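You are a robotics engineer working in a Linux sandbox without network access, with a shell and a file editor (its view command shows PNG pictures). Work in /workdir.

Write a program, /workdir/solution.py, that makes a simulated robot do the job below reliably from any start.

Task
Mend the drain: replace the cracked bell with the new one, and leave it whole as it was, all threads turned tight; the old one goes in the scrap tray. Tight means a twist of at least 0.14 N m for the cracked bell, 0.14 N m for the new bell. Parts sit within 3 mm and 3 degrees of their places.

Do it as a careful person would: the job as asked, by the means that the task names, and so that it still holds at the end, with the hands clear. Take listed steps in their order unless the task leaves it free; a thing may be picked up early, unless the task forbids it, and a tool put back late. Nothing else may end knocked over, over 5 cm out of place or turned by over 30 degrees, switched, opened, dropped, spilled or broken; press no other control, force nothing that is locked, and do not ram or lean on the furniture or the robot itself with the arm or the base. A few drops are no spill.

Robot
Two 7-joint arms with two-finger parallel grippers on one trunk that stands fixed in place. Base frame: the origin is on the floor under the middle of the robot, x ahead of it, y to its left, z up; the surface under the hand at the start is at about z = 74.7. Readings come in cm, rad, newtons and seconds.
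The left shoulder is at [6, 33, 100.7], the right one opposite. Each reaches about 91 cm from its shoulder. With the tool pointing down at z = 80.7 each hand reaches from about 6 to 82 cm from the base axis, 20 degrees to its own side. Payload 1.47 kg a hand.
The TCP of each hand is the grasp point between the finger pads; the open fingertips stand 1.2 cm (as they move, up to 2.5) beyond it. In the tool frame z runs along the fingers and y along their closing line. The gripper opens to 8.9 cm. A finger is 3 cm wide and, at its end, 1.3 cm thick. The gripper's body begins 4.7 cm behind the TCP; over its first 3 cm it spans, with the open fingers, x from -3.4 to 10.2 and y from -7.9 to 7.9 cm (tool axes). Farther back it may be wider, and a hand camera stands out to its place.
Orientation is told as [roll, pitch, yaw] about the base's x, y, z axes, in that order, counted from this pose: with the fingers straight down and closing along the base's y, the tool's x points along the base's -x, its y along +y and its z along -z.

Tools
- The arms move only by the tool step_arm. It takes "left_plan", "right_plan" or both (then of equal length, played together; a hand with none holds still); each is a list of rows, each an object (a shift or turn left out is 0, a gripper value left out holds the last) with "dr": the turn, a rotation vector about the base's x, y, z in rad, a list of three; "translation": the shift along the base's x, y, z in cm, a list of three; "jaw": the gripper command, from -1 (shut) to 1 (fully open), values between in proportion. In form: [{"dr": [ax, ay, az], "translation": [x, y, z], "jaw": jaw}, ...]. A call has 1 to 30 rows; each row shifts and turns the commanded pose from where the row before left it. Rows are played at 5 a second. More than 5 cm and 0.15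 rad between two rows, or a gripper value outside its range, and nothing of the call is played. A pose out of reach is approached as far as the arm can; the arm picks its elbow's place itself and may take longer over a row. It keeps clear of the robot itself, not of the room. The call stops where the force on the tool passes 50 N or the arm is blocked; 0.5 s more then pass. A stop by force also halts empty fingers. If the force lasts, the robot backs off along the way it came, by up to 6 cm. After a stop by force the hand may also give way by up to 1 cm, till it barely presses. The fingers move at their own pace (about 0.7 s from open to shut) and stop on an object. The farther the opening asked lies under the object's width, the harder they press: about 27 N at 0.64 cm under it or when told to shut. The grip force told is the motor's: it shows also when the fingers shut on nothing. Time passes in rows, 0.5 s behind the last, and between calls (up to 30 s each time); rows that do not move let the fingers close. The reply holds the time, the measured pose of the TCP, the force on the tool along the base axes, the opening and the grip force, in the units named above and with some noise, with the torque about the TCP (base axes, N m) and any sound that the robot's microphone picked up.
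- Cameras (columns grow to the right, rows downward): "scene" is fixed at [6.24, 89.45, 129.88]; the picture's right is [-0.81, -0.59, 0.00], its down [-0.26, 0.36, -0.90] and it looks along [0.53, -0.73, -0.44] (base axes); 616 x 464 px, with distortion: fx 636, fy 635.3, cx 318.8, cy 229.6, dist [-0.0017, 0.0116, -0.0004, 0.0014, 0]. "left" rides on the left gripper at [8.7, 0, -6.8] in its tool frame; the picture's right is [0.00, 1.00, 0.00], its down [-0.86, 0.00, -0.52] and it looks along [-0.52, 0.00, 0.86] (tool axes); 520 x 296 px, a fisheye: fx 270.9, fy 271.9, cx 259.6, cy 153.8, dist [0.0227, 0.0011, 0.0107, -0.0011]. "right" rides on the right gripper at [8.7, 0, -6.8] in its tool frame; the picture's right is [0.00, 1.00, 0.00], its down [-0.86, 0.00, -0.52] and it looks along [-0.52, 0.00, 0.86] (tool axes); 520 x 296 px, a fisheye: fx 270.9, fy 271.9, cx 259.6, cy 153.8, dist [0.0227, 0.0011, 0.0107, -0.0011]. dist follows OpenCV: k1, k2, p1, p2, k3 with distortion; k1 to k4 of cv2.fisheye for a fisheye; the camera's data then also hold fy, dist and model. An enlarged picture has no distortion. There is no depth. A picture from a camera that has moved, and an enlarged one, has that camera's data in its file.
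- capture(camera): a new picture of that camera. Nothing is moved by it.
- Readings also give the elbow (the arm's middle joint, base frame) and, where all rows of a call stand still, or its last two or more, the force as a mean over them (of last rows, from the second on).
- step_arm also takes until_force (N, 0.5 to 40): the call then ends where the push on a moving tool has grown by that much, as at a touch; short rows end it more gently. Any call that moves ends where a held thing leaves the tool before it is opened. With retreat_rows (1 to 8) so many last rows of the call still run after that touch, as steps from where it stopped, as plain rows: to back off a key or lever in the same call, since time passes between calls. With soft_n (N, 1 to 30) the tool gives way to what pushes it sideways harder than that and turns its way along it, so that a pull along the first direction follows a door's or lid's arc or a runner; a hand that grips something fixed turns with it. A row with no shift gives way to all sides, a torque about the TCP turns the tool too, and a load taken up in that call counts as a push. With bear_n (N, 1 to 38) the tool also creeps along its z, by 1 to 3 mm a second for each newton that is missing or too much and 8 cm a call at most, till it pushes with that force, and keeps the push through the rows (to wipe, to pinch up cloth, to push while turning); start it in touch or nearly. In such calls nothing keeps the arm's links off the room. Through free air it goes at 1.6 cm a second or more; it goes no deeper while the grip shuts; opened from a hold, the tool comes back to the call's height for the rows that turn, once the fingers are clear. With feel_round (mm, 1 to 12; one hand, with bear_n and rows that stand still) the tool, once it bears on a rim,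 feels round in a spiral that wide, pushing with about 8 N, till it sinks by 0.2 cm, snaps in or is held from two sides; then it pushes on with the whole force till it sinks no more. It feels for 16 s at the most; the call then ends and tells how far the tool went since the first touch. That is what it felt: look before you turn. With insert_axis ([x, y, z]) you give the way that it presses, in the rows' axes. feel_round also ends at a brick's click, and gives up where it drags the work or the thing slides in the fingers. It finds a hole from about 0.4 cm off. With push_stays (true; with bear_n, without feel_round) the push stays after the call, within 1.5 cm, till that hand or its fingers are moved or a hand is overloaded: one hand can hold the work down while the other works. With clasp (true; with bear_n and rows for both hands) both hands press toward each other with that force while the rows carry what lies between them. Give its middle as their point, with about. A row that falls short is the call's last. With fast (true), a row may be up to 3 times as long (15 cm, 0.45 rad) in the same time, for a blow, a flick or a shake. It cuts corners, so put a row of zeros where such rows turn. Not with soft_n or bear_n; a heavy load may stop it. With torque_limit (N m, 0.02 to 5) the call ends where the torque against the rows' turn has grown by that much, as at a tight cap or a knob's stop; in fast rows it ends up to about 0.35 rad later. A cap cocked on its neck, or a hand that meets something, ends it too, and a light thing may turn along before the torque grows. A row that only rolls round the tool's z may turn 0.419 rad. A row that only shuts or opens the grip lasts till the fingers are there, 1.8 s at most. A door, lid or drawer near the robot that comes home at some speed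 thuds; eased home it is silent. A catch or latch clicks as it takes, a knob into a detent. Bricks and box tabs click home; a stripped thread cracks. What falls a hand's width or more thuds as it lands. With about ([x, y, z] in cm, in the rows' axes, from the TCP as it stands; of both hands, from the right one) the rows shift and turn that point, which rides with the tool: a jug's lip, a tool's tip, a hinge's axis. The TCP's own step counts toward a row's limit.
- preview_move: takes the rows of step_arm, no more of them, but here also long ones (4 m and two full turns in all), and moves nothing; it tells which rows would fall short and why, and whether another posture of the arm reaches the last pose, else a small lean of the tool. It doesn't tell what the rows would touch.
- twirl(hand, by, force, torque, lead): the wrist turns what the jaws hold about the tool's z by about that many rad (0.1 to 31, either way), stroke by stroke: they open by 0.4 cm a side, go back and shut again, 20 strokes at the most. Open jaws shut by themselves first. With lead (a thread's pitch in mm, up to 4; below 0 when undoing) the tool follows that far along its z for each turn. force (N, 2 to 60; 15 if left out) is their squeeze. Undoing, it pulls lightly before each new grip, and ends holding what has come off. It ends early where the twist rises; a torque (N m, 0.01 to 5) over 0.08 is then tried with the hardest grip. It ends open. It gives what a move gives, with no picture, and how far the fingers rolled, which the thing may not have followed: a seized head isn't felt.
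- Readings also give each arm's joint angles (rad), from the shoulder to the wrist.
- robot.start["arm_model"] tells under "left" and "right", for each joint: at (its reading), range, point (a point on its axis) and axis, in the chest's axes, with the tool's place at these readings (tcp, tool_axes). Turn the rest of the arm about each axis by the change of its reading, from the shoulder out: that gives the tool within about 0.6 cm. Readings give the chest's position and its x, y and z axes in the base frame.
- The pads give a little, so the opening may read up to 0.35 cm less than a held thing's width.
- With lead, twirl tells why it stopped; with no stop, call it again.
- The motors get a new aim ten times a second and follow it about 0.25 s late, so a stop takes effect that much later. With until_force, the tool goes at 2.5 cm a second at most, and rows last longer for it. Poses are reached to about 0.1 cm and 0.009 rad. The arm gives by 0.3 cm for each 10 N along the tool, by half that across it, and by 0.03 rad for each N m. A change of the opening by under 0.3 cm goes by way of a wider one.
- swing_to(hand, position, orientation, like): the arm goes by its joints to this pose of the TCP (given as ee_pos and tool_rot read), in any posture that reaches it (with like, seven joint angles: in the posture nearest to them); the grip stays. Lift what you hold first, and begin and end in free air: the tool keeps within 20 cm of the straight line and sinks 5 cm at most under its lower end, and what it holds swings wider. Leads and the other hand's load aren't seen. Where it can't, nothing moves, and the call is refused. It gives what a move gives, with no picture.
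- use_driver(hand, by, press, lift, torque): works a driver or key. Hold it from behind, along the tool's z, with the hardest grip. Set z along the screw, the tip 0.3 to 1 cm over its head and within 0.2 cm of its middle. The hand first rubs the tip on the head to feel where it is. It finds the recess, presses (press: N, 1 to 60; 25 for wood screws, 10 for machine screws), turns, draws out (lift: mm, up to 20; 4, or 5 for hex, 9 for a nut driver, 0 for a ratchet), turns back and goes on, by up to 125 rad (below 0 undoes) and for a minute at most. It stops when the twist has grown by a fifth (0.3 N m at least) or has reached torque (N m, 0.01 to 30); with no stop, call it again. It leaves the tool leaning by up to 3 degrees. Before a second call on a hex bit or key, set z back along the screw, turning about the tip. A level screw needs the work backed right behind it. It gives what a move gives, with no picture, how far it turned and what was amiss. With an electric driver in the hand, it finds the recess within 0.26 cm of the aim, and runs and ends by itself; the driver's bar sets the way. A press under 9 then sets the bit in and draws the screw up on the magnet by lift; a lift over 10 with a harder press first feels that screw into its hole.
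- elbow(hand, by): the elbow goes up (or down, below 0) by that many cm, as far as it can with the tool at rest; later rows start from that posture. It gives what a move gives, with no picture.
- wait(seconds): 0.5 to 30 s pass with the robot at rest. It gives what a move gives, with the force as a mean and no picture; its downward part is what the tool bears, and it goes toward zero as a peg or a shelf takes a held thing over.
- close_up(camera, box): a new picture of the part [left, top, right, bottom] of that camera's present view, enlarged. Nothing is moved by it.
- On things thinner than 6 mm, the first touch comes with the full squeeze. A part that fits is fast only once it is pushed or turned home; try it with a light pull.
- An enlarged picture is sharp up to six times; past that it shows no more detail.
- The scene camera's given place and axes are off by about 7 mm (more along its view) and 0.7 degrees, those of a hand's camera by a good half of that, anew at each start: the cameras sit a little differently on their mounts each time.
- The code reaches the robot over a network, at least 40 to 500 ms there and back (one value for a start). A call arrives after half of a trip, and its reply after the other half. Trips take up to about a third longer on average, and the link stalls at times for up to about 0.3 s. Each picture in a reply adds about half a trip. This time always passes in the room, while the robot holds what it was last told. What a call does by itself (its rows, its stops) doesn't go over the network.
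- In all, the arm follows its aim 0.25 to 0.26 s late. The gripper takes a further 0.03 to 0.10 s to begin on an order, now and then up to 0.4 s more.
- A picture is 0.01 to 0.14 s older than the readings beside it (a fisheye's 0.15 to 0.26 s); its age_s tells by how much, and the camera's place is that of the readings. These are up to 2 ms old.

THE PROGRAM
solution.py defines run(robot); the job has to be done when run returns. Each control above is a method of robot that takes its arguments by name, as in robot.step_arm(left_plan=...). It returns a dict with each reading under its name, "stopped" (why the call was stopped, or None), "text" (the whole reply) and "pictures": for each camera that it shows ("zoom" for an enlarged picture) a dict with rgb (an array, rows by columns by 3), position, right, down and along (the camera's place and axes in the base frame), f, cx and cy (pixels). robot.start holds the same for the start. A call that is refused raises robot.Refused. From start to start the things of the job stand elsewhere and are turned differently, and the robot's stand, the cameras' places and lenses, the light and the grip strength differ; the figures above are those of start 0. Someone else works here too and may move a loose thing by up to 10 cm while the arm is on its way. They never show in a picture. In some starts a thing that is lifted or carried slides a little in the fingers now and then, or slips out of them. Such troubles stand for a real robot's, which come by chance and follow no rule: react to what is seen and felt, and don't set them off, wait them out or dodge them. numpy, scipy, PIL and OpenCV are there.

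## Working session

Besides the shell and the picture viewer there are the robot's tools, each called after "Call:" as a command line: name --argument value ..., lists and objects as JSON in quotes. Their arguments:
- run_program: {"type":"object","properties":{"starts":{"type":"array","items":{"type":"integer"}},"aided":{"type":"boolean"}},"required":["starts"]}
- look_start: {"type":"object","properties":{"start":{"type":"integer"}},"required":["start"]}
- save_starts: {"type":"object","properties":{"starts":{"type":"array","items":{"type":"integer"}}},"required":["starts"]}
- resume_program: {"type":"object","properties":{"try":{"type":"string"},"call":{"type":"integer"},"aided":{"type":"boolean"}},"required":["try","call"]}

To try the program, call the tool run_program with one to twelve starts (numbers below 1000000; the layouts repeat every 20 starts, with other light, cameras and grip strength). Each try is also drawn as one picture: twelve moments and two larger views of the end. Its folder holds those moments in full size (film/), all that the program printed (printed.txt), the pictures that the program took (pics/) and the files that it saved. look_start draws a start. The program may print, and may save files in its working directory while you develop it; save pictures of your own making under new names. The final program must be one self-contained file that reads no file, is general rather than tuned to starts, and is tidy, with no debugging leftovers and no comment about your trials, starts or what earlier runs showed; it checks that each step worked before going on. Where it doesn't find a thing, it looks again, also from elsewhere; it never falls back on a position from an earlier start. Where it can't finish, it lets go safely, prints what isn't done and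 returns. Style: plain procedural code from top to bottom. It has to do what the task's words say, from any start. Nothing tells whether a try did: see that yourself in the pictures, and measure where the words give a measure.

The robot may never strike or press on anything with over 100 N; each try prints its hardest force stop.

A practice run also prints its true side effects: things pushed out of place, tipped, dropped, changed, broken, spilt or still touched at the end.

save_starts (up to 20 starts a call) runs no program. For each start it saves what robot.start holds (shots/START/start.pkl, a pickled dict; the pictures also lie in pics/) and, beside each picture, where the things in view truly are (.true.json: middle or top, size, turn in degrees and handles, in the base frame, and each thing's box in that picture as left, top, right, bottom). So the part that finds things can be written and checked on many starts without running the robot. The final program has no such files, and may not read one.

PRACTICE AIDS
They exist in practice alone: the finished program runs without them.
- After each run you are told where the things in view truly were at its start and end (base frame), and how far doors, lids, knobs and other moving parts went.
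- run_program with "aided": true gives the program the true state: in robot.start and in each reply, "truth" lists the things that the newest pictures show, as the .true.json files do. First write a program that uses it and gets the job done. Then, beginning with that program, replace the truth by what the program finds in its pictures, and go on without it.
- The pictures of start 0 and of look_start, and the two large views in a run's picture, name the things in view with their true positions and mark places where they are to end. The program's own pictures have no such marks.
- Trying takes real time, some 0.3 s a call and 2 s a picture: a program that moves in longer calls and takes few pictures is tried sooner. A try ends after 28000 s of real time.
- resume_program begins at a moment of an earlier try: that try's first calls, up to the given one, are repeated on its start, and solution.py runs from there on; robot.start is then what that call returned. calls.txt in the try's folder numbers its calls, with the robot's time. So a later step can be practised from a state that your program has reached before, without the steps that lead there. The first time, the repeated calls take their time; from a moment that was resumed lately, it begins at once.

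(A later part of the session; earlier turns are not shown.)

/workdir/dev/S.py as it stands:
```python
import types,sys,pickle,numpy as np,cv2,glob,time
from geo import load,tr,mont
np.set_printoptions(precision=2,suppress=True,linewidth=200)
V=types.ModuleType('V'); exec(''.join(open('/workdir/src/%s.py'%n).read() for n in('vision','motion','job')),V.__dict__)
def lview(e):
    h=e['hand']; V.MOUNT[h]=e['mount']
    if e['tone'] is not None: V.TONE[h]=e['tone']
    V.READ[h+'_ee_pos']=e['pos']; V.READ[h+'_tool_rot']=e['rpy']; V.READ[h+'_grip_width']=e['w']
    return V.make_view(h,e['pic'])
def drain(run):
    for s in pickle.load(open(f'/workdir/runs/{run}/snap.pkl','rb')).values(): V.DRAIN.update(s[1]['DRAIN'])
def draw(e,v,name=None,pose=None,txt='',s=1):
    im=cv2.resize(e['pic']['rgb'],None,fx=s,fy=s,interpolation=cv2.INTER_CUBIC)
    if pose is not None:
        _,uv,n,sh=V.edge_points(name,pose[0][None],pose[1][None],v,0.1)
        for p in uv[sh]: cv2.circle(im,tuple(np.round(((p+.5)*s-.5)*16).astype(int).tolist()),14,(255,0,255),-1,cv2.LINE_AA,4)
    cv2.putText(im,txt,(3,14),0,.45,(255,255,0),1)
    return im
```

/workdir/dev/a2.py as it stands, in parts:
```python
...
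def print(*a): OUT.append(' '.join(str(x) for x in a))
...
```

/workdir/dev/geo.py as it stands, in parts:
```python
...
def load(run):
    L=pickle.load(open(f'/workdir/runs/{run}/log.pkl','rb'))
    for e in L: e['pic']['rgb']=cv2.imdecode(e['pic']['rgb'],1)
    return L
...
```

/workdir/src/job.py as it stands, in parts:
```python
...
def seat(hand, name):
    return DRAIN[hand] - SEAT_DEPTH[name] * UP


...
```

Call:
run_program --starts '[106,107,108,109,110,111,112,113,114,115]'

```text
start 106: the program ran to its end; ended at 428 s after 279 calls; force stops 0; side effects: none; picture: runs/035_start106/film.png
truly, at the start (base frame, cm): strainer basket middle [45.0, 5.0, 85.2], turned -90.0 degrees; slotted drain cover middle [45.0, 5.0, 87.9], turned -90.0 degrees; new bell middle [37.1, -17.8, 77.1], turned -153.0 degrees; trap scrap top [55.0, -18.8, 75.1], turned -71.0 degrees; scrap tray middle [55.0, -18.8, 76.2], turned -71.0 degrees; brass finial middle [41.0, -43.5, 75.7], turned 90.0 degrees; brass finial middle [47.5, -43.5, 75.7], turned 90.0 degrees; brass finial middle [34.5, -43.5, 75.7], turned 90.0 degrees; brass finial middle [54.0, -43.5, 75.7], turned 90.0 degrees; leaflet middle [68.3, 20.4, 88.0], turned -86.0 degrees
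truly, at the end (base frame, cm): strainer basket middle [45.0, 5.0, 85.2], turned -90.0 degrees; slotted drain cover middle [45.1, 5.1, 87.9], turned -90.0 degrees; cracked bell middle [54.5, -19.4, 77.5], turned 0.0 degrees; trap scrap top [55.0, -18.8, 75.1], turned -71.0 degrees; brass finial middle [34.5, -43.5, 75.7], turned 90.0 degrees; brass finial middle [41.0, -43.5, 75.7], turned 90.0 degrees; brass finial middle [47.5, -43.5, 75.7], turned 90.0 degrees; leaflet middle [68.3, 20.4, 88.0], turned -86.0 degrees; scrap tray middle [55.0, -18.8, 76.2], turned -71.0 degrees; brass finial middle [54.0, -43.5, 75.7], turned 90.0 degrees; square wooden plate middle [38.5, -56.5, 76.6], turned -90.0 degrees; shelf rest middle [46.5, -56.5, 75.4], turned -90.0 degrees; square wooden plate middle [54.5, -56.5, 76.6], turned -90.0 degrees
truly, parts that move: green gift box right inner wall turns from 90 (shut) to 0 (open) degrees: 0 at the start, 0 to 0 on the way, 0 at the end; green gift box right wall top turns from 90 (shut) to 0 (open) degrees: 0 at the start, 0 to 0 on the way, 0 at the end; green gift box right outer wall turns from 90 (shut) to 0 (open) degrees: -0 at the start, -0 to -0 on the way, -0 at the end; green gift box right back ear turns from 90 (shut) to 0 (open) degrees: 0 at the start, 0 to 0 on the way, 0 at the end; green gift box right lid wing turns from 90 (shut) to 0 (open) degrees: 0 at the start, 0 to 0 on the way, 0 at the end; green gift box right front ear turns from 90 (shut) to 0 (open) degrees: -0 at the start, -0 to -0 on the way, -0 at the end
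The new bell turned 90 degrees and holds a twist of 0.48 N m.
The drain is mended.

start 107: the program ran to its end; ended at 422 s after 293 calls; force stops 0; side effects: none; picture: runs/035_start107/film.png
truly, at the start (base frame, cm): strainer basket middle [40.0, 10.0, 85.2], turned -90.0 degrees; slotted drain cover middle [40.0, 10.0, 87.9], turned -90.0 degrees; new bell middle [36.6, -10.4, 77.1], turned 121.0 degrees; trap scrap top [54.4, -11.9, 75.1], turned -72.0 degrees; scrap tray middle [54.4, -11.9, 76.2], turned -72.0 degrees; leaflet middle [70.7, 23.2, 88.0], turned -106.0 degrees; brass finial middle [42.5, -38.5, 75.7], turned 90.0 degrees; brass finial middle [49.0, -38.5, 75.7], turned 90.0 degrees; brass finial middle [36.0, -38.5, 75.7], turned 90.0 degrees; brass finial middle [29.5, -38.5, 75.7], turned 90.0 degrees; round bean tin middle [35.0, 46.0, 75.8], turned -90.0 degrees
truly, at the end (base frame, cm): strainer basket middle [40.1, 10.0, 85.2], turned -90.0 degrees; slotted drain cover middle [40.0, 9.9, 87.9], turned -90.0 degrees; cracked bell middle [54.1, -11.6, 77.5], turned 0.0 degrees; trap scrap top [54.4, -11.9, 75.1], turned -72.0 degrees; brass finial middle [29.5, -38.5, 75.7], turned 90.0 degrees; brass finial middle [36.0, -38.5, 75.7], turned 90.0 degrees; brass finial middle [42.5, -38.5, 75.7], turned 90.0 degrees; brass finial middle [49.0, -38.5, 75.7], turned 90.0 degrees; scrap tray middle [54.4, -11.9, 76.2], turned -72.0 degrees; leaflet middle [70.7, 23.2, 88.0], turned -106.0 degrees; square wooden plate middle [33.5, -51.5, 76.6], turned -90.0 degrees; shelf rest middle [41.5, -51.5, 75.4], turned -90.0 degrees; square wooden plate middle [49.5, -51.5, 76.6], turned -90.0 degrees
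truly, parts that move: green gift box right inner wall turns from 90 (shut) to 0 (open) degrees: 0 at the start, 0 to 0 on the way, 0 at the end; green gift box right wall top turns from 90 (shut) to 0 (open) degrees: 0 at the start, 0 to 0 on the way, 0 at the end; green gift box right back ear turns from 90 (shut) to 0 (open) degrees: 0 at the start, 0 to 0 on the way, 0 at the end; green gift box right outer wall turns from 90 (shut) to 0 (open) degrees: -0 at the start, -0 to -0 on the way, -0 at the end; green gift box right lid wing turns from 90 (shut) to 0 (open) degrees: 0 at the start, 0 to 0 on the way, 0 at the end; green gift box right front ear turns from 90 (shut) to 0 (open) degrees: -0 at the start, -0 to -0 on the way, -0 at the end; green gift box front wall turns from 90 (shut) to 0 (open) degrees: 0 at the start, 0 to 0 on the way, 0 at the end
The new bell turned 91 degrees and holds a twist of 0.67 N m.
The drain is mended.

start 108: the program ran to its end; ended at 443 s after 276 calls; force stops 0; side effects: none; picture: runs/035_start108/film.png
truly, at the start (base frame, cm): strainer basket middle [45.0, 15.0, 85.2], turned -90.0 degrees; slotted drain cover middle [45.0, 15.0, 87.9], turned -90.0 degrees; new bell middle [35.8, -11.4, 77.1], turned -30.0 degrees; trap scrap top [54.7, -7.8, 75.1], turned -90.0 degrees; scrap tray middle [54.7, -7.8, 76.2], turned -90.0 degrees; brass finial middle [41.0, -33.5, 75.7], turned 90.0 degrees; brass finial middle [34.5, -33.5, 75.7], turned 90.0 degrees; brass finial middle [47.5, -33.5, 75.7], turned 90.0 degrees; brass finial middle [54.0, -33.5, 75.7], turned 90.0 degrees
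truly, at the end (base frame, cm): strainer basket middle [45.1, 15.1, 85.2], turned -90.0 degrees; slotted drain cover middle [45.1, 15.0, 87.9], turned -90.0 degrees; cracked bell middle [54.9, -8.1, 77.5], turned 0.0 degrees; trap scrap top [54.7, -7.8, 75.1], turned -90.0 degrees; brass finial middle [34.5, -33.5, 75.7], turned 90.0 degrees; brass finial middle [41.0, -33.5, 75.7], turned 90.0 degrees; brass finial middle [47.5, -33.5, 75.7], turned 90.0 degrees; scrap tray middle [54.7, -7.8, 76.2], turned -90.0 degrees; brass finial middle [54.0, -33.5, 75.7], turned 90.0 degrees; leaflet middle [72.0, 32.3, 88.0], turned -90.0 degrees; square wooden plate middle [38.5, -46.5, 76.6], turned -90.0 degrees; shelf rest middle [46.5, -46.5, 75.4], turned -90.0 degrees; square wooden plate middle [54.5, -46.5, 76.6], turned -90.0 degrees
truly, parts that move: green gift box right inner wall turns from 90 (shut) to 0 (open) degrees: 0 at the start, 0 to 0 on the way, 0 at the end; green gift box right wall top turns from 90 (shut) to 0 (open) degrees: 0 at the start, 0 to 0 on the way, 0 at the end; green gift box right back ear turns from 90 (shut) to 0 (open) degrees: 0 at the start, 0 to 0 on the way, 0 at the end; green gift box right outer wall turns from 90 (shut) to 0 (open) degrees: -0 at the start, -0 to -0 on the way, -0 at the end; green gift box right lid wing turns from 90 (shut) to 0 (open) degrees: 0 at the start, 0 to 0 on the way, 0 at the end; green gift box right front ear turns from 90 (shut) to 0 (open) degrees: -0 at the start, -0 to -0 on the way, -0 at the end; green gift box front wall turns from 90 (shut) to 0 (open) degrees: 0 at the start, 0 to 0 on the way, 0 at the end; green gift box back wall turns from 90 (shut) to 0 (open) degrees: -0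 at the start, -0 to -0 on the way, -0 at the end
The new bell turned 91 degrees and holds a twist of 0.33 N m.
The drain is mended.

start 109: the program ran to its end; ended at 366 s after 262 calls; force stops 0; side effects: none; picture: runs/035_start109/film.png
truly, at the start (base frame, cm): strainer basket middle [40.0, 10.0, 85.2], turned -90.0 degrees; slotted drain cover middle [40.0, 10.0, 87.9], turned -90.0 degrees; new bell middle [32.5, -14.2, 77.1], turned -155.0 degrees; trap scrap top [61.6, -10.4, 75.1], turned -109.0 degrees; scrap tray middle [61.6, -10.4, 76.2], turned -109.0 degrees; brass finial middle [42.5, -38.5, 75.7], turned 90.0 degrees; leaflet middle [70.5, 31.0, 88.0], turned -107.0 degrees; brass finial middle [49.0, -38.5, 75.7], turned 90.0 degrees; brass finial middle [36.0, -38.5, 75.7], turned 90.0 degrees; brass finial middle [29.5, -38.5, 75.7], turned 90.0 degrees; round bean tin middle [35.0, 46.0, 75.8], turned -90.0 degrees
truly, at the end (base frame, cm): strainer basket middle [40.0, 10.0, 85.2], turned -90.0 degrees; slotted drain cover middle [40.0, 9.9, 87.9], turned -90.0 degrees; cracked bell middle [60.9, -10.5, 77.5], turned 0.0 degrees; trap scrap top [61.6, -10.4, 75.1], turned -109.0 degrees; brass finial middle [29.5, -38.5, 75.7], turned 90.0 degrees; brass finial middle [36.0, -38.5, 75.7], turned 90.0 degrees; brass finial middle [42.5, -38.5, 75.7], turned 90.0 degrees; brass finial middle [49.0, -38.5, 75.7], turned 90.0 degrees; square wooden plate middle [33.5, -51.5, 76.6], turned -90.0 degrees; scrap tray middle [61.6, -10.4, 76.2], turned -109.0 degrees; shelf rest middle [41.5, -51.5, 75.4], turned -90.0 degrees; leaflet middle [70.5, 31.0, 88.0], turned -107.0 degrees; square wooden plate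 middle [49.5, -51.5, 76.6], turned -90.0 degrees
truly, parts that move: green gift box right inner wall turns from 90 (shut) to 0 (open) degrees: 0 at the start, 0 to 0 on the way, 0 at the end; green gift box right wall top turns from 90 (shut) to 0 (open) degrees: 0 at the start, 0 to 0 on the way, 0 at the end; green gift box right back ear turns from 90 (shut) to 0 (open) degrees: 0 at the start, 0 to 0 on the way, 0 at the end; green gift box right lid wing turns from 90 (shut) to 0 (open) degrees: 0 at the start, 0 to 0 on the way, 0 at the end; green gift box right outer wall turns from 90 (shut) to 0 (open) degrees: -0 at the start, -0 to -0 on the way, -0 at the end; green gift box right front ear turns from 90 (shut) to 0 (open) degrees: -0 at the start, -0 to -0 on the way, -0 at the end; green gift box front wall turns from 90 (shut) to 0 (open) degrees: 0 at the start, 0 to 0 on the way, 0 at the end
The new bell turned 90 degrees and holds a twist of 0.48 N m.
The drain is mended.

start 110: the program ran to its end; ended at 377 s after 262 calls; force stops 0; side effects: none; picture: runs/035_start110/film.png
truly, at the start (base frame, cm): strainer basket middle [45.0, 15.0, 85.2], turned -90.0 degrees; slotted drain cover middle [45.0, 15.0, 87.9], turned -90.0 degrees; new bell middle [33.1, -6.0, 77.1], turned -135.0 degrees; trap scrap top [50.5, -8.9, 75.1], turned 3.0 degrees; scrap tray middle [50.5, -8.9, 76.2], turned 3.0 degrees; brass finial middle [41.0, -33.5, 75.7], turned 90.0 degrees; brass finial middle [34.5, -33.5, 75.7], turned 90.0 degrees; leaflet middle [69.5, 36.0, 88.0], turned -97.0 degrees; brass finial middle [47.5, -33.5, 75.7], turned 90.0 degrees; round bean tin middle [40.0, 51.0, 75.8], turned -90.0 degrees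; brass finial middle [54.0, -33.5, 75.7], turned 90.0 degrees
truly, at the end (base frame, cm): strainer basket middle [45.0, 15.1, 85.2], turned -90.0 degrees; slotted drain cover middle [45.0, 14.9, 87.9], turned -90.0 degrees; cracked bell middle [50.3, -9.5, 77.5], turned 0.0 degrees; trap scrap top [50.5, -8.9, 75.1], turned 3.0 degrees; brass finial middle [34.5, -33.5, 75.7], turned 90.0 degrees; brass finial middle [41.0, -33.5, 75.7], turned 90.0 degrees; scrap tray middle [50.5, -8.9, 76.2], turned 3.0 degrees; brass finial middle [47.5, -33.5, 75.7], turned 90.0 degrees; brass finial middle [54.0, -33.5, 75.7], turned 90.0 degrees; leaflet middle [69.5, 36.0, 88.0], turned -97.0 degrees; square wooden plate middle [38.5, -46.5, 76.6], turned -90.0 degrees; shelf rest middle [46.5, -46.5, 75.4], turned -90.0 degrees; square wooden plate middle [54.5, -46.5, 76.6], turned -90.0 degrees
truly, parts that move: green gift box right inner wall turns from 90 (shut) to 0 (open) degrees: 0 at the start, 0 to 0 on the way, 0 at the end; green gift box right wall top turns from 90 (shut) to 0 (open) degrees: 0 at the start, 0 to 0 on the way, 0 at the end; green gift box right outer wall turns from 90 (shut) to 0 (open) degrees: -0 at the start, -0 to -0 on the way, -0 at the end; green gift box right back ear turns from 90 (shut) to 0 (open) degrees: 0 at the start, 0 to 0 on the way, 0 at the end; green gift box right lid wing turns from 90 (shut) to 0 (open) degrees: 0 at the start, 0 to 0 on the way, 0 at the end; green gift box right front ear turns from 90 (shut) to 0 (open) degrees: -0 at the start, -0 to -0 on the way, -0 at the end; green gift box front wall turns from 90 (shut) to 0 (open) degrees: 0 at the start, 0 to 0 on the way, 0 at the end
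The new bell turned 90 degrees and holds a twist of 0.70 N m.
The drain is mended.

start 111: the program ran to its end; ended at 401 s after 274 calls; force stops 0; side effects: none; picture: runs/035_start111/film.png
truly, at the start (base frame, cm): strainer basket middle [45.0, 15.0, 85.2], turned -90.0 degrees; slotted drain cover middle [45.0, 15.0, 87.9], turned -90.0 degrees; new bell middle [35.9, -14.0, 77.1], turned 125.0 degrees; trap scrap top [61.1, -1.9, 75.1], turned -108.0 degrees; scrap tray middle [61.1, -1.9, 76.2], turned -108.0 degrees; brass finial middle [47.5, -33.5, 75.7], turned 90.0 degrees; brass finial middle [41.0, -33.5, 75.7], turned 90.0 degrees; brass finial middle [54.0, -33.5, 75.7], turned 90.0 degrees; brass finial middle [34.5, -33.5, 75.7], turned 90.0 degrees; round bean tin middle [40.0, 51.0, 75.8], turned -90.0 degrees
truly, at the end (base frame, cm): strainer basket middle [45.0, 15.0, 85.2], turned -90.0 degrees; slotted drain cover middle [45.1, 14.9, 87.9], turned -90.0 degrees; cracked bell middle [61.8, -2.2, 77.5], turned 0.0 degrees; trap scrap top [61.1, -1.9, 75.1], turned -108.0 degrees; brass finial middle [34.5, -33.5, 75.7], turned 90.0 degrees; brass finial middle [41.0, -33.5, 75.7], turned 90.0 degrees; brass finial middle [47.5, -33.5, 75.7], turned 90.0 degrees; brass finial middle [54.0, -33.5, 75.7], turned 90.0 degrees; scrap tray middle [61.1, -1.9, 76.2], turned -108.0 degrees; square wooden plate middle [38.5, -46.5, 76.6], turned -90.0 degrees; shelf rest middle [46.5, -46.5, 75.4], turned -90.0 degrees; square wooden plate middle [54.5, -46.5, 76.6], turned -90.0 degrees; leaflet middle [76.4, 37.9, 88.0], turned -97.0 degrees
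truly, parts that move: green gift box right inner wall turns from 90 (shut) to 0 (open) degrees: 0 at the start, 0 to 0 on the way, 0 at the end; green gift box right wall top turns from 90 (shut) to 0 (open) degrees: 0 at the start, 0 to 0 on the way, 0 at the end; green gift box right back ear turns from 90 (shut) to 0 (open) degrees: 0 at the start, 0 to 0 on the way, 0 at the end; green gift box right lid wing turns from 90 (shut) to 0 (open) degrees: 0 at the start, 0 to 0 on the way, 0 at the end; green gift box right outer wall turns from 90 (shut) to 0 (open) degrees: -0 at the start, -0 to -0 on the way, -0 at the end; green gift box right front ear turns from 90 (shut) to 0 (open) degrees: -0 at the start, -0 to -0 on the way, -0 at the end; green gift box front wall turns from 90 (shut) to 0 (open) degrees: 0 at the start, 0 to 0 on the way, 0 at the end; green gift box lid turns from 90 (shut) to 0 (open) degrees: -0 at the start, -0 to -0 on the way, -0 at the end
The new bell turned 90 degrees and holds a twist of 0.30 N m.
The drain is mended.

start 112: the program ran to its end; ended at 439 s after 283 calls; force stops 0; side effects: none; picture: runs/035_start112/film.png
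truly, at the start (base frame, cm): strainer basket middle [45.0, 10.0, 85.2], turned -90.0 degrees; slotted drain cover middle [45.0, 10.0, 87.9], turned -90.0 degrees; new bell middle [41.1, -14.9, 77.1], turned -67.0 degrees; trap scrap top [61.7, -9.0, 75.1], turned -115.0 degrees; round bean tin middle [40.0, 46.0, 75.8], turned -90.0 degrees; leaflet middle [75.7, 24.0, 88.0], turned -94.0 degrees; scrap tray middle [61.7, -9.0, 76.2], turned -115.0 degrees; brass finial middle [34.5, -38.5, 75.7], turned 90.0 degrees; brass finial middle [41.0, -38.5, 75.7], turned 90.0 degrees; brass finial middle [47.5, -38.5, 75.7], turned 90.0 degrees
truly, at the end (base frame, cm): strainer basket middle [45.0, 10.0, 85.2], turned -90.0 degrees; slotted drain cover middle [45.1, 10.0, 87.9], turned -90.0 degrees; cracked bell middle [62.4, -8.7, 77.5], turned 0.0 degrees; trap scrap top [61.7, -9.0, 75.1], turned -115.0 degrees; brass finial middle [34.5, -38.5, 75.7], turned 90.0 degrees; brass finial middle [41.0, -38.5, 75.7], turned 90.0 degrees; brass finial middle [47.5, -38.5, 75.7], turned 90.0 degrees; brass finial middle [54.0, -38.5, 75.7], turned 90.0 degrees; scrap tray middle [61.7, -9.0, 76.2], turned -115.0 degrees; leaflet middle [75.7, 24.0, 88.0], turned -94.0 degrees; square wooden plate middle [38.5, -51.5, 76.6], turned -90.0 degrees; shelf rest middle [46.5, -51.5, 75.4], turned -90.0 degrees; square wooden plate middle [54.5, -51.5, 76.6], turned -90.0 degrees
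truly, parts that move: green gift box right inner wall turns from 90 (shut) to 0 (open) degrees: 0 at the start, 0 to 0 on the way, 0 at the end; green gift box right wall top turns from 90 (shut) to 0 (open) degrees: 0 at the start, 0 to 0 on the way, 0 at the end; green gift box right back ear turns from 90 (shut) to 0 (open) degrees: 0 at the start, 0 to 0 on the way, 0 at the end; green gift box right lid wing turns from 90 (shut) to 0 (open) degrees: 0 at the start, 0 to 0 on the way, 0 at the end; green gift box right outer wall turns from 90 (shut) to 0 (open) degrees: -0 at the start, -0 to -0 on the way, -0 at the end; green gift box right front ear turns from 90 (shut) to 0 (open) degrees: -0 at the start, -0 to -0 on the way, -0 at the end; green gift box front wall turns from 90 (shut) to 0 (open) degrees: 0 at the start, 0 to 0 on the way, 0 at the end; green gift box lid turns from 90 (shut) to 0 (open) degrees: -0 at the start, -0 to -0 on the way, -0 at the end
The new bell turned 90 degrees and holds a twist of 0.47 N m.
The drain is mended.

start 113: the program ran to its end; ended at 401 s after 263 calls; force stops 0; side effects: none; picture: runs/035_start113/film.png
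truly, at the start (base frame, cm): strainer basket middle [40.0, 10.0, 85.2], turned -90.0 degrees; slotted drain cover middle [40.0, 10.0, 87.9], turned -90.0 degrees; new bell middle [28.8, -10.6, 77.1], turned -133.0 degrees; trap scrap top [52.5, -10.5, 75.1], turned -94.0 degrees; scrap tray middle [52.5, -10.5, 76.2], turned -94.0 degrees; brass finial middle [36.0, -38.5, 75.7], turned 90.0 degrees; brass finial middle [42.5, -38.5, 75.7], turned 90.0 degrees; brass finial middle [29.5, -38.5, 75.7], turned 90.0 degrees; leaflet middle [64.5, 32.1, 88.0], turned -81.0 degrees; brass finial middle [49.0, -38.5, 75.7], turned 90.0 degrees; round bean tin middle [35.0, 46.0, 75.8], turned -90.0 degrees
truly, at the end (base frame, cm): strainer basket middle [39.9, 10.0, 85.2], turned -90.0 degrees; slotted drain cover middle [40.1, 9.9, 87.9], turned -90.0 degrees; cracked bell middle [51.6, -10.3, 77.5], turned 0.0 degrees; trap scrap top [52.5, -10.5, 75.1], turned -94.0 degrees; brass finial middle [29.5, -38.5, 75.7], turned 90.0 degrees; brass finial middle [36.0, -38.5, 75.7], turned 90.0 degrees; brass finial middle [42.5, -38.5, 75.7], turned 90.0 degrees; brass finial middle [49.0, -38.5, 75.7], turned 90.0 degrees; scrap tray middle [52.5, -10.5, 76.2], turned -94.0 degrees; leaflet middle [64.5, 32.1, 88.0], turned -81.0 degrees; square wooden plate middle [33.5, -51.5, 76.6], turned -90.0 degrees; shelf rest middle [41.5, -51.5, 75.4], turned -90.0 degrees; square wooden plate middle [49.5, -51.5, 76.6], turned -90.0 degrees
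truly, parts that move: green gift box right inner wall turns from 90 (shut) to 0 (open) degrees: 0 at the start, 0 to 0 on the way, 0 at the end; green gift box right wall top turns from 90 (shut) to 0 (open) degrees: 0 at the start, 0 to 0 on the way, 0 at the end; green gift box right back ear turns from 90 (shut) to 0 (open) degrees: 0 at the start, 0 to 0 on the way, 0 at the end; green gift box right outer wall turns from 90 (shut) to 0 (open) degrees: -0 at the start, -0 to -0 on the way, -0 at the end; green gift box right lid wing turns from 90 (shut) to 0 (open) degrees: 0 at the start, 0 to 0 on the way, 0 at the end; green gift box right front ear turns from 90 (shut) to 0 (open) degrees: -0 at the start, -0 to -0 on the way, -0 at the end; green gift box back wall turns from 90 (shut) to 0 (open) degrees: -0 at the start, -0 to -0 on the way, -0 at the end
The new bell turned 90 degrees and holds a twist of 0.51 N m.
The drain is mended.

start 114: the program ran to its end; ended at 437 s after 275 calls; force stops 0; side effects: none; picture: runs/035_start114/film.png
truly, at the start (base frame, cm): strainer basket middle [50.0, 10.0, 85.2], turned -90.0 degrees; slotted drain cover middle [50.0, 10.0, 87.9], turned -90.0 degrees; new bell middle [41.5, -7.9, 77.1], turned 141.0 degrees; trap scrap top [59.4, -13.6, 75.1], turned 9.0 degrees; round bean tin middle [45.0, 46.0, 75.8], turned -90.0 degrees; brass finial middle [39.5, -38.5, 75.7], turned 90.0 degrees; scrap tray middle [59.4, -13.6, 76.2], turned 9.0 degrees; brass finial middle [46.0, -38.5, 75.7], turned 90.0 degrees; brass finial middle [52.5, -38.5, 75.7], turned 90.0 degrees; leaflet middle [79.7, 28.5, 88.0], turned -98.0 degrees
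truly, at the end (base frame, cm): strainer basket middle [50.0, 9.9, 85.2], turned -90.0 degrees; slotted drain cover middle [50.0, 9.9, 87.9], turned -90.0 degrees; cracked bell middle [60.1, -13.6, 77.5], turned 0.0 degrees; trap scrap top [59.4, -13.6, 75.1], turned 9.0 degrees; brass finial middle [39.5, -38.5, 75.7], turned 90.0 degrees; brass finial middle [46.0, -38.5, 75.7], turned 90.0 degrees; brass finial middle [52.5, -38.5, 75.7], turned 90.0 degrees; scrap tray middle [59.4, -13.6, 76.2], turned 9.0 degrees; brass finial middle [59.0, -38.5, 75.7], turned 90.0 degrees; square wooden plate middle [43.5, -51.5, 76.6], turned -90.0 degrees; leaflet middle [79.7, 28.5, 88.0], turned -98.0 degrees; shelf rest middle [51.5, -51.5, 75.4], turned -90.0 degrees; square wooden plate middle [59.5, -51.5, 76.6], turned -90.0 degrees
truly, parts that move: green gift box right inner wall turns from 90 (shut) to 0 (open) degrees: 0 at the start, 0 to 0 on the way, 0 at the end; green gift box right wall top turns from 90 (shut) to 0 (open) degrees: 0 at the start, 0 to 0 on the way, 0 at the end; green gift box right outer wall turns from 90 (shut) to 0 (open) degrees: -0 at the start, -0 to -0 on the way, -0 at the end; green gift box right back ear turns from 90 (shut) to 0 (open) degrees: 0 at the start, 0 to 0 on the way, 0 at the end; green gift box right lid wing turns from 90 (shut) to 0 (open) degrees: 0 at the start, 0 to 0 on the way, 0 at the end; green gift box right front ear turns from 90 (shut) to 0 (open) degrees: -0 at the start, -0 to -0 on the way, -0 at the end; green gift box front wall turns from 90 (shut) to 0 (open) degrees: 0 at the start, 0 to 0 on the way, 0 at the end; green gift box back wall turns from 90 (shut) to 0 (open) degrees: -0 at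 the start, -0 to -0 on the way, -0 at the end
The new bell turned 91 degrees and holds a twist of 0.46 N m.
The drain is mended.

start 115: the program ran to its end; ended at 438 s after 276 calls; force stops 0; side effects: none; picture: runs/035_start115/film.png
truly, at the start (base frame, cm): strainer basket middle [40.0, 10.0, 85.2], turned -90.0 degrees; slotted drain cover middle [40.0, 10.0, 87.9], turned -90.0 degrees; new bell middle [37.1, -7.5, 77.1], turned 98.0 degrees; trap scrap top [57.7, -12.3, 75.1], turned -108.0 degrees; scrap tray middle [57.7, -12.3, 76.2], turned -108.0 degrees; brass finial middle [36.0, -38.5, 75.7], turned 90.0 degrees; brass finial middle [42.5, -38.5, 75.7], turned 90.0 degrees; brass finial middle [29.5, -38.5, 75.7], turned 90.0 degrees; brass finial middle [49.0, -38.5, 75.7], turned 90.0 degrees; leaflet middle [65.7, 23.7, 88.0], turned -97.0 degrees
truly, at the end (base frame, cm): strainer basket middle [40.1, 10.0, 85.2], turned -90.0 degrees; slotted drain cover middle [40.0, 9.9, 87.9], turned -90.0 degrees; cracked bell middle [57.5, -11.4, 77.5], turned 0.0 degrees; trap scrap top [57.7, -12.3, 75.1], turned -108.0 degrees; brass finial middle [29.5, -38.5, 75.7], turned 90.0 degrees; brass finial middle [36.0, -38.5, 75.7], turned 90.0 degrees; brass finial middle [42.5, -38.5, 75.7], turned 90.0 degrees; leaflet middle [65.7, 23.7, 88.0], turned -97.0 degrees; brass finial middle [49.0, -38.5, 75.7], turned 90.0 degrees; square wooden plate middle [33.5, -51.5, 76.6], turned -90.0 degrees; scrap tray middle [57.7, -12.3, 76.2], turned -108.0 degrees; shelf rest middle [41.5, -51.5, 75.4], turned -90.0 degrees; square wooden plate middle [49.5, -51.5, 76.6], turned -90.0 degrees
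truly, parts that move: green gift box right inner wall turns from 90 (shut) to 0 (open) degrees: 0 at the start, 0 to 0 on the way, 0 at the end; green gift box right wall top turns from 90 (shut) to 0 (open) degrees: 0 at the start, 0 to 0 on the way, 0 at the end; green gift box right back ear turns from 90 (shut) to 0 (open) degrees: 0 at the start, 0 to 0 on the way, 0 at the end; green gift box right outer wall turns from 90 (shut) to 0 (open) degrees: -0 at the start, -0 to -0 on the way, -0 at the end; green gift box right lid wing turns from 90 (shut) to 0 (open) degrees: 0 at the start, 0 to 0 on the way, 0 at the end; green gift box back wall turns from 90 (shut) to 0 (open) degrees: -0 at the start, -0 to -0 on the way, -0 at the end; green gift box right front ear turns from 90 (shut) to 0 (open) degrees: -0 at the start, -0 to -0 on the way, -0 at the end; green gift box front wall turns from 90 (shut) to 0 (open) degrees: 0 at the start, 0 to 0 on the way, 0 at the end
The new bell turned 90 degrees and holds a twist of 0.46 N m.
The drain is mended.
```

```bash
cd /workdir; for s in 106 107 108 109 110 111 112 113 114 115; do echo -n "$s: "; ls runs/035_start$s/pics/*.png | wc -l; done; ls runs/035_start107/pics | head -8; cat runs/035_start107/pics/$(ls runs/035_start107/pics | grep json | sed -n 6p) | head -c 700; echo; cat runs/035_start107/printed.txt; cat dev/off.py | head -30
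```

```text
106: 65
107: 68
108: 65
109: 61
110: 61
111: 65
112: 64
113: 61
114: 64
115: 64
000_left.json
000_left.png
000_right.json
000_right.png
000_scene.json
000_scene.png
004_left.json
004_left.png
{"position": [25.68, 9.88, 106.07], "right": [0.0003, 1.0, -0.0001], "down": [0.605, -0.0001, 0.7963], "along": [0.7963, -0.0003, -0.605], "f": 270.9, "cx": 259.6, "cy": 153.8, "fy": 271.9, "dist": [0.0227, 0.0011, 0.0107, -0.0011], "model": "fisheye", "age_s": 0.192}
The new bell turned 91 degrees and holds a twist of 0.67 N m.
The drain is mended.
from S import *
import json
from scipy.spatial.transform import Rotation
def pview(run,n,hand,w):
    p=json.load(open(f'/workdir/runs/{run}/pics/{n}_{hand}.json')); p['rgb']=cv2.imread(f'/workdir/runs/{run}/pics/{n}_{hand}.png')[...,::-1].copy()
    C=np.array([p['right'],p['down'],p['along']]); Ct=np.array([[0,1,0],[-.8558,0,-.5173],[-.5173,0,.8558]])
    axes=C.T@Ct; u,_,vt=np.linalg.svd(axes); axes=u@vt
    V.READ[hand+'_ee_pos']=np.array(p['position'])-axes@[8.7,0,-6.8]; V.READ[hand+'_tool_rot']=Rotation.from_matrix(axes@V.TOOL_DOWN).as_euler('xyz'); V.READ[hand+'_grip_width']=w
    return V.make_view(hand,p),{'pic':p}
```

View /workdir/runs/035_start107/film.png

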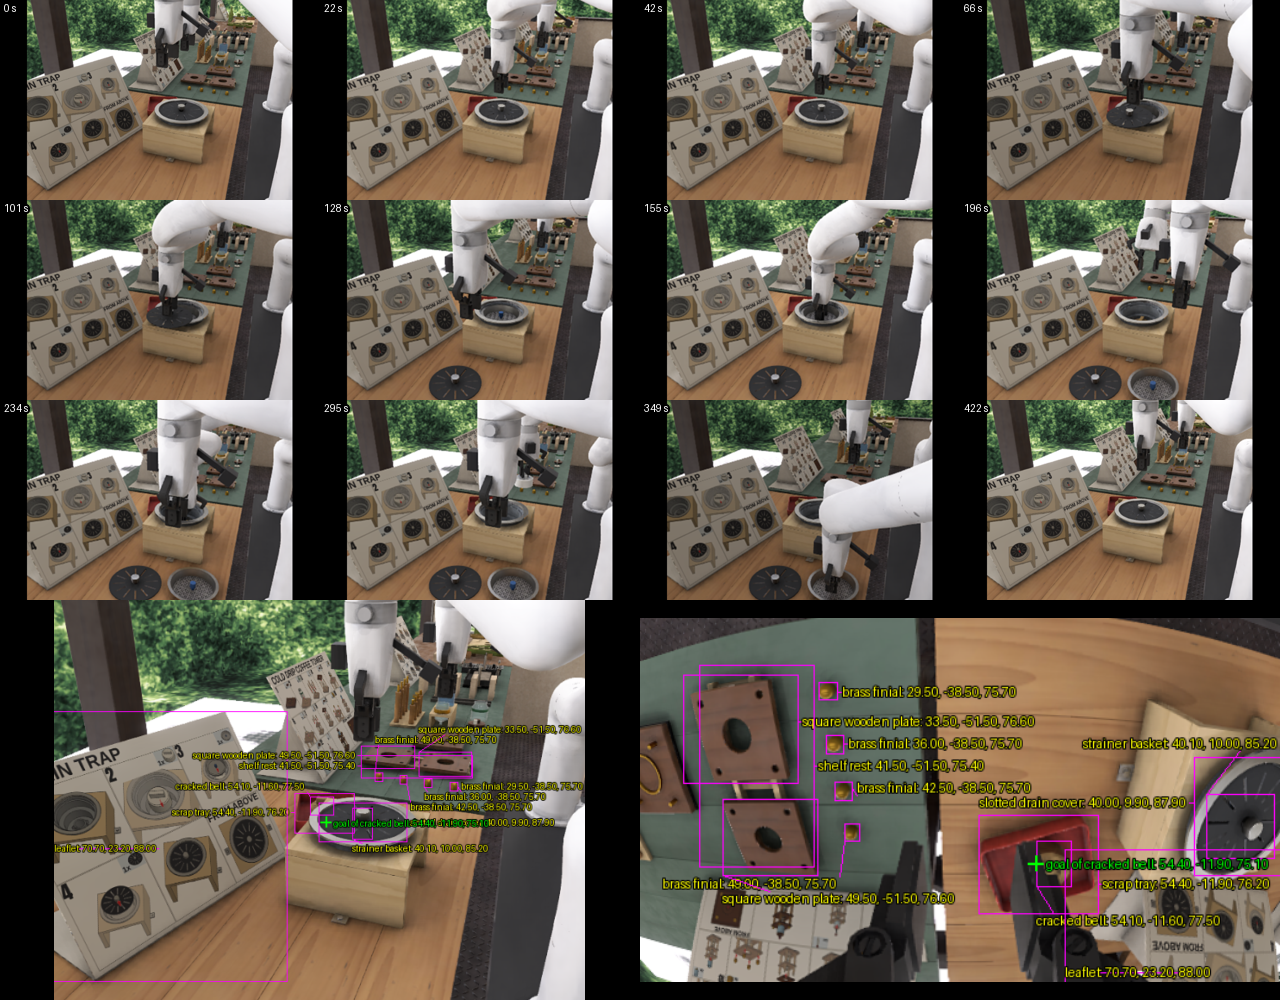

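```bash
cd /workdir/dev; cat > r1.py <<'E'
import json,glob,sys,os,numpy as np,cv2
Ct=np.array([[0,1,0],[-.8558,0,-.5173],[-.5173,0,.8558]])
tiles=[]
for run in sorted(glob.glob(f'/workdir/runs/{sys.argv[1]}_start*')):
    seq=[];last=None
    for f in sorted(glob.glob(run+'/pics/*.json')):
        n,h=os.path.basename(f)[:-5].split('_')
        if n=='000' : continue
        p=json.load(open(f)); C=np.array([p['right'],p['down'],p['along']]); ax=C.T@Ct
        tcp=np.array(p['position'])-ax@[8.7,0,-6.8]; seq.append((n,h,tcp))
        if h=='right': last=f[:-5]+'.png'
    d=seq[4][2]
    out=[];ph=None
    for n,h,t in seq:
        if h!=ph: out.append('\n   '+h[0].upper()); ph=h
        where='d' if np.hypot(*(t-d)[:2])<2 else 'e' if np.hypot(*(t-d)[:2])<12 else 't'
        out.append(f'{where}{t[2]:.0f}')
    print(os.path.basename(run),' '.join(out))
    im=cv2.imread(last)[40:296,110:410].copy(); cv2.putText(im,run[-3:],(4,20),0,.7,(0,255,255),2); tiles.append(im)
while len(tiles)%5: tiles.append(tiles[0]*0)
cv2.imwrite('/tmp/seat.png',np.vstack([np.hstack(tiles[i:i+5]) for i in range(0,len(tiles),5)]))
E
python3 r1.py 035
```

```text
035_start106 
   L e102 e101 e103 d104 d97 e100 t108 t108 d95 d91 d93 t82 t79 t100 e100 t108 t108 d93 d88 d93 t82 t79 t100 
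   R t105 e102 e102 e103 d105 d98 e101 d91 d86 d95 t95 t85 t82 t101 t100 t87 t82 t95 d89 d87 d93 
   L t100 t83 t79 t93 d91 d88 d94 t101 t83 t79 t100 t104 t83 t79 t93 d92 d91 d96
035_start107 
   L e102 e101 e103 d104 d97 e100 t108 t107 d96 d91 d92 t101 t104 t108 t107 e96 e91 e93 t82 t79 t101 e100 t108 t107 d93 d88 d92 t82 t79 t100 
   R t104 e103 e102 e104 d104 d98 e100 d91 d86 d95 t95 t85 t82 t101 t100 t87 t82 t95 d89 d86 d92 
   L t101 t83 t79 t93 d91 d88 d94 t100 t83 t79 t93 d92 d91 d96
035_start108 
   L e103 e102 e104 d105 d98 e100 t108 t108 d95 d91 d93 t82 t79 t101 e101 t107 t107 d93 d88 d92 t82 t79 t101 
   R t105 e103 e102 e104 d105 d97 e101 d91 d86 d96 t96 t85 t83 t101 t101 t87 t82 t100 t104 t87 t82 t95 d89 d86 d92 
   L t101 t83 t79 t93 d91 d89 d94 t100 t83 t79 t93 d93 d91 d97
035_start109 
   L e103 e102 e104 d105 d98 e100 t108 t107 d95 d91 d92 t82 t79 t100 e100 t107 t108 d93 d88 d93 t82 t79 t100 
   R t104 e102 e102 e103 d105 d97 e100 d91 d86 d95 t95 t85 t82 t100 t100 t86 t82 t95 d89 d86 d92 
   L t100 t83 t79 t92 d91 d88 d94 t100 t83 t79 t93 d92 d91 d96
035_start110 
   L e102 e101 e103 d104 d97 e100 t108 t108 d96 d91 d93 t82 t79 t101 e101 t108 t108 d93 d88 d93 t82 t79 t101 
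   R t105 e102 e102 e104 d105 d98 e100 d91 d86 d96 t95 t85 t82 t101 t100 t87 t82 t95 d89 d87 d92 
   L t101 t84 t79 t93 d91 d88 d94 t101 t84 t79 t93 d93 d91 d96
035_start111 
   L e103 e102 e104 d105 d98 e101 t108 t107 d96 d91 d93 t82 t79 t101 e101 t107 t108 d93 d88 d93 t82 t79 t101 
   R t104 e103 e101 e104 d104 d98 e100 d91 d86 d95 t95 t85 t82 t101 t101 t87 t82 t95 d90 d87 d93 
   L t101 t83 t79 t93 d91 d88 d94 t100 t83 t79 t101 t103 t83 t79 t93 d92 d91 d96
035_start112 
   L e103 e102 e104 d105 d98 e100 t108 t108 d96 d91 d93 t101 t103 e101 t107 t108 d93 d88 d92 t82 t79 t100 
   R t105 e102 e102 e104 d105 d98 e101 d91 d86 d96 t95 t85 t82 t100 t100 t87 t82 t95 d89 d86 d92 
   L t100 t83 t79 t100 t103 t83 t79 t93 d91 d88 d94 t101 t83 t79 t92 d93 d91 d97
035_start113 
   L e102 e101 e104 d104 d97 e101 t107 t108 d96 d91 d93 t82 t79 t101 e101 t107 t108 d93 d88 d93 t82 t79 t101 
   R t105 e102 e102 e104 d105 d97 e100 d91 d86 d96 t95 t85 t82 t100 t101 t87 t82 t95 d89 d86 d92 
   L t101 t84 t79 t93 d91 d88 d94 t101 t83 t79 t93 d92 d91 d96
035_start114 
   L e102 e102 e103 d104 d97 e100 t108 t108 d95 d91 d93 t82 t79 t101 e101 t107 t108 d93 d88 d92 t82 t79 t101 
   R t104 e103 e101 e104 d105 d98 e100 d91 d86 d95 t95 t85 t82 t100 t101 t86 t82 t95 d89 d86 d92 
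   L t101 t83 t79 t93 d91 d89 d94 t101 t83 t100 t104 t83 t79 t93 d92 d91 d96
035_start115 
   L e103 e102 e104 d105 d98 e100 t107 t108 d95 d91 d92 t82 t79 t100 e100 t107 t108 d93 d88 d93 t82 t79 t100 
   R t104 e102 e101 e103 d104 d97 e101 d91 d86 d95 t95 t85 t82 t101 t101 t87 t82 t95 d89 d86 d92 
   L t101 t83 t100 t104 t83 t79 t92 d91 d88 d94 t100 t83 t79 t93 d92 d91 d96
```

View /tmp/seat.png

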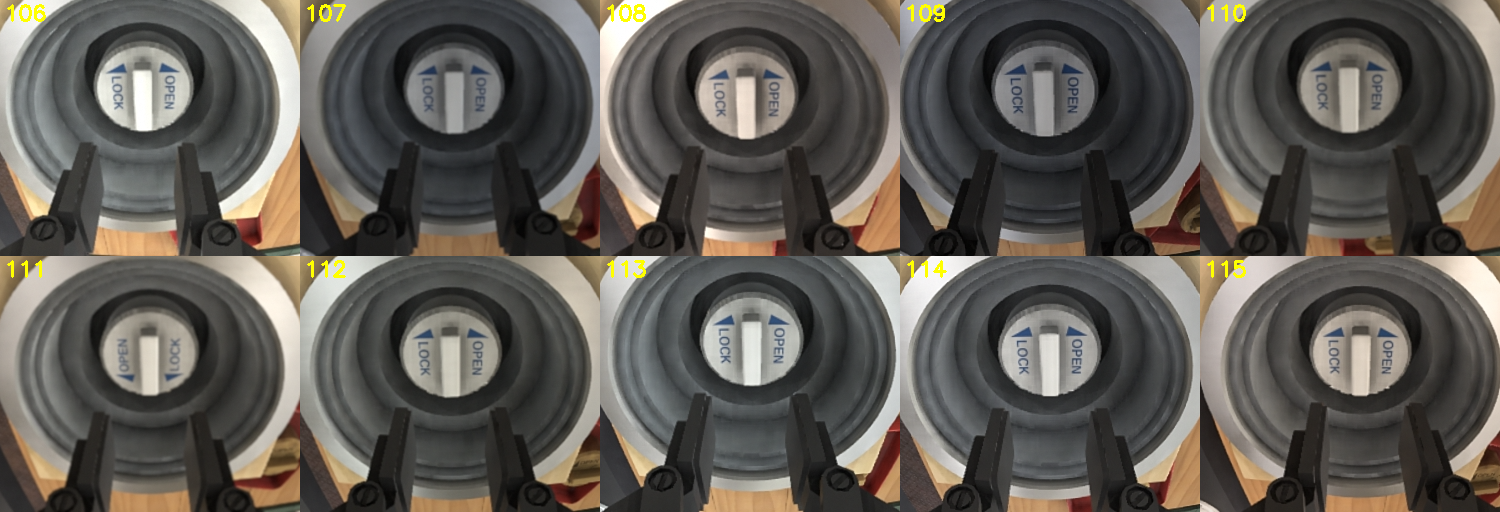

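```bash
cd /workdir; for r in runs/02[78]_start*; do echo -n "$(basename $r) "; grep "search new bell" $r/out.txt | sed 's/.*tyaw //' | awk 'NR==1{a=$1} {b=$1} END{printf "%s -> %s ", a, b}'; grep "search cracked bell" $r/out.txt | head -1 | sed 's/.*tyaw /old /' | tr '\n' ' '; grep -A1 "> tighten" $r/out.txt | tail -1 | grep -o "\] \[[^]]*\]" | head -1; done
cd dev; python3 - <<'E'
import cv2,glob,json,numpy as np,os
tiles=[]
for s in (106,107,111,114):
    fs=sorted(glob.glob(f'/workdir/runs/035_start{s}/pics/*_right.png'))[1:]
    row=[cv2.imread(fs[i])[20:276,110:410] for i in (7,8,15,16,-1)]
    tiles.append(np.hstack(row))
cv2.imwrite('/tmp/seat.png',np.vstack(tiles))
E
```

```text
027_start100 -159.0 -> -90.0 old -90.0 027_start46 -153.0 -> -90.0 old -90.0 027_start47 121.0 -> -90.0 old -90.0 027_start48 -30.0 -> -87.0 old -90.0 027_start49 -155.0 -> -89.0 old -90.0 027_start50 -135.0 -> -87.0 old -90.0 027_start51 125.0 -> 93.0 old -90.0 027_start52 -67.0 -> -89.0 old -90.0 027_start53 -133.0 -> -88.0 old -90.0 027_start54 141.0 -> -89.0 old -90.0 028_start103 37.0 -> -90.0 old -90.0 028_start55 98.0 -> -90.0 old -90.0 028_start56 -28.0 -> -90.0 old -90.0 028_start57 115.0 -> 90.0 old -90.0 028_start58 -132.0 -> 90.0 old -90.0 028_start59 -172.0 -> 90.0 old -90.0 028_start60 -159.0 -> -90.0 old -90.0 028_start61 -139.0 -> -90.0 old -90.0 028_start62 151.0 -> 90.0 old -90.0 028_start63 37.0 -> -90.0 old -90.0 028_start64 -172.0 -> 90.0 old -90.0 028_start65 -47.0 -> -89.0 old -90.0 
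```

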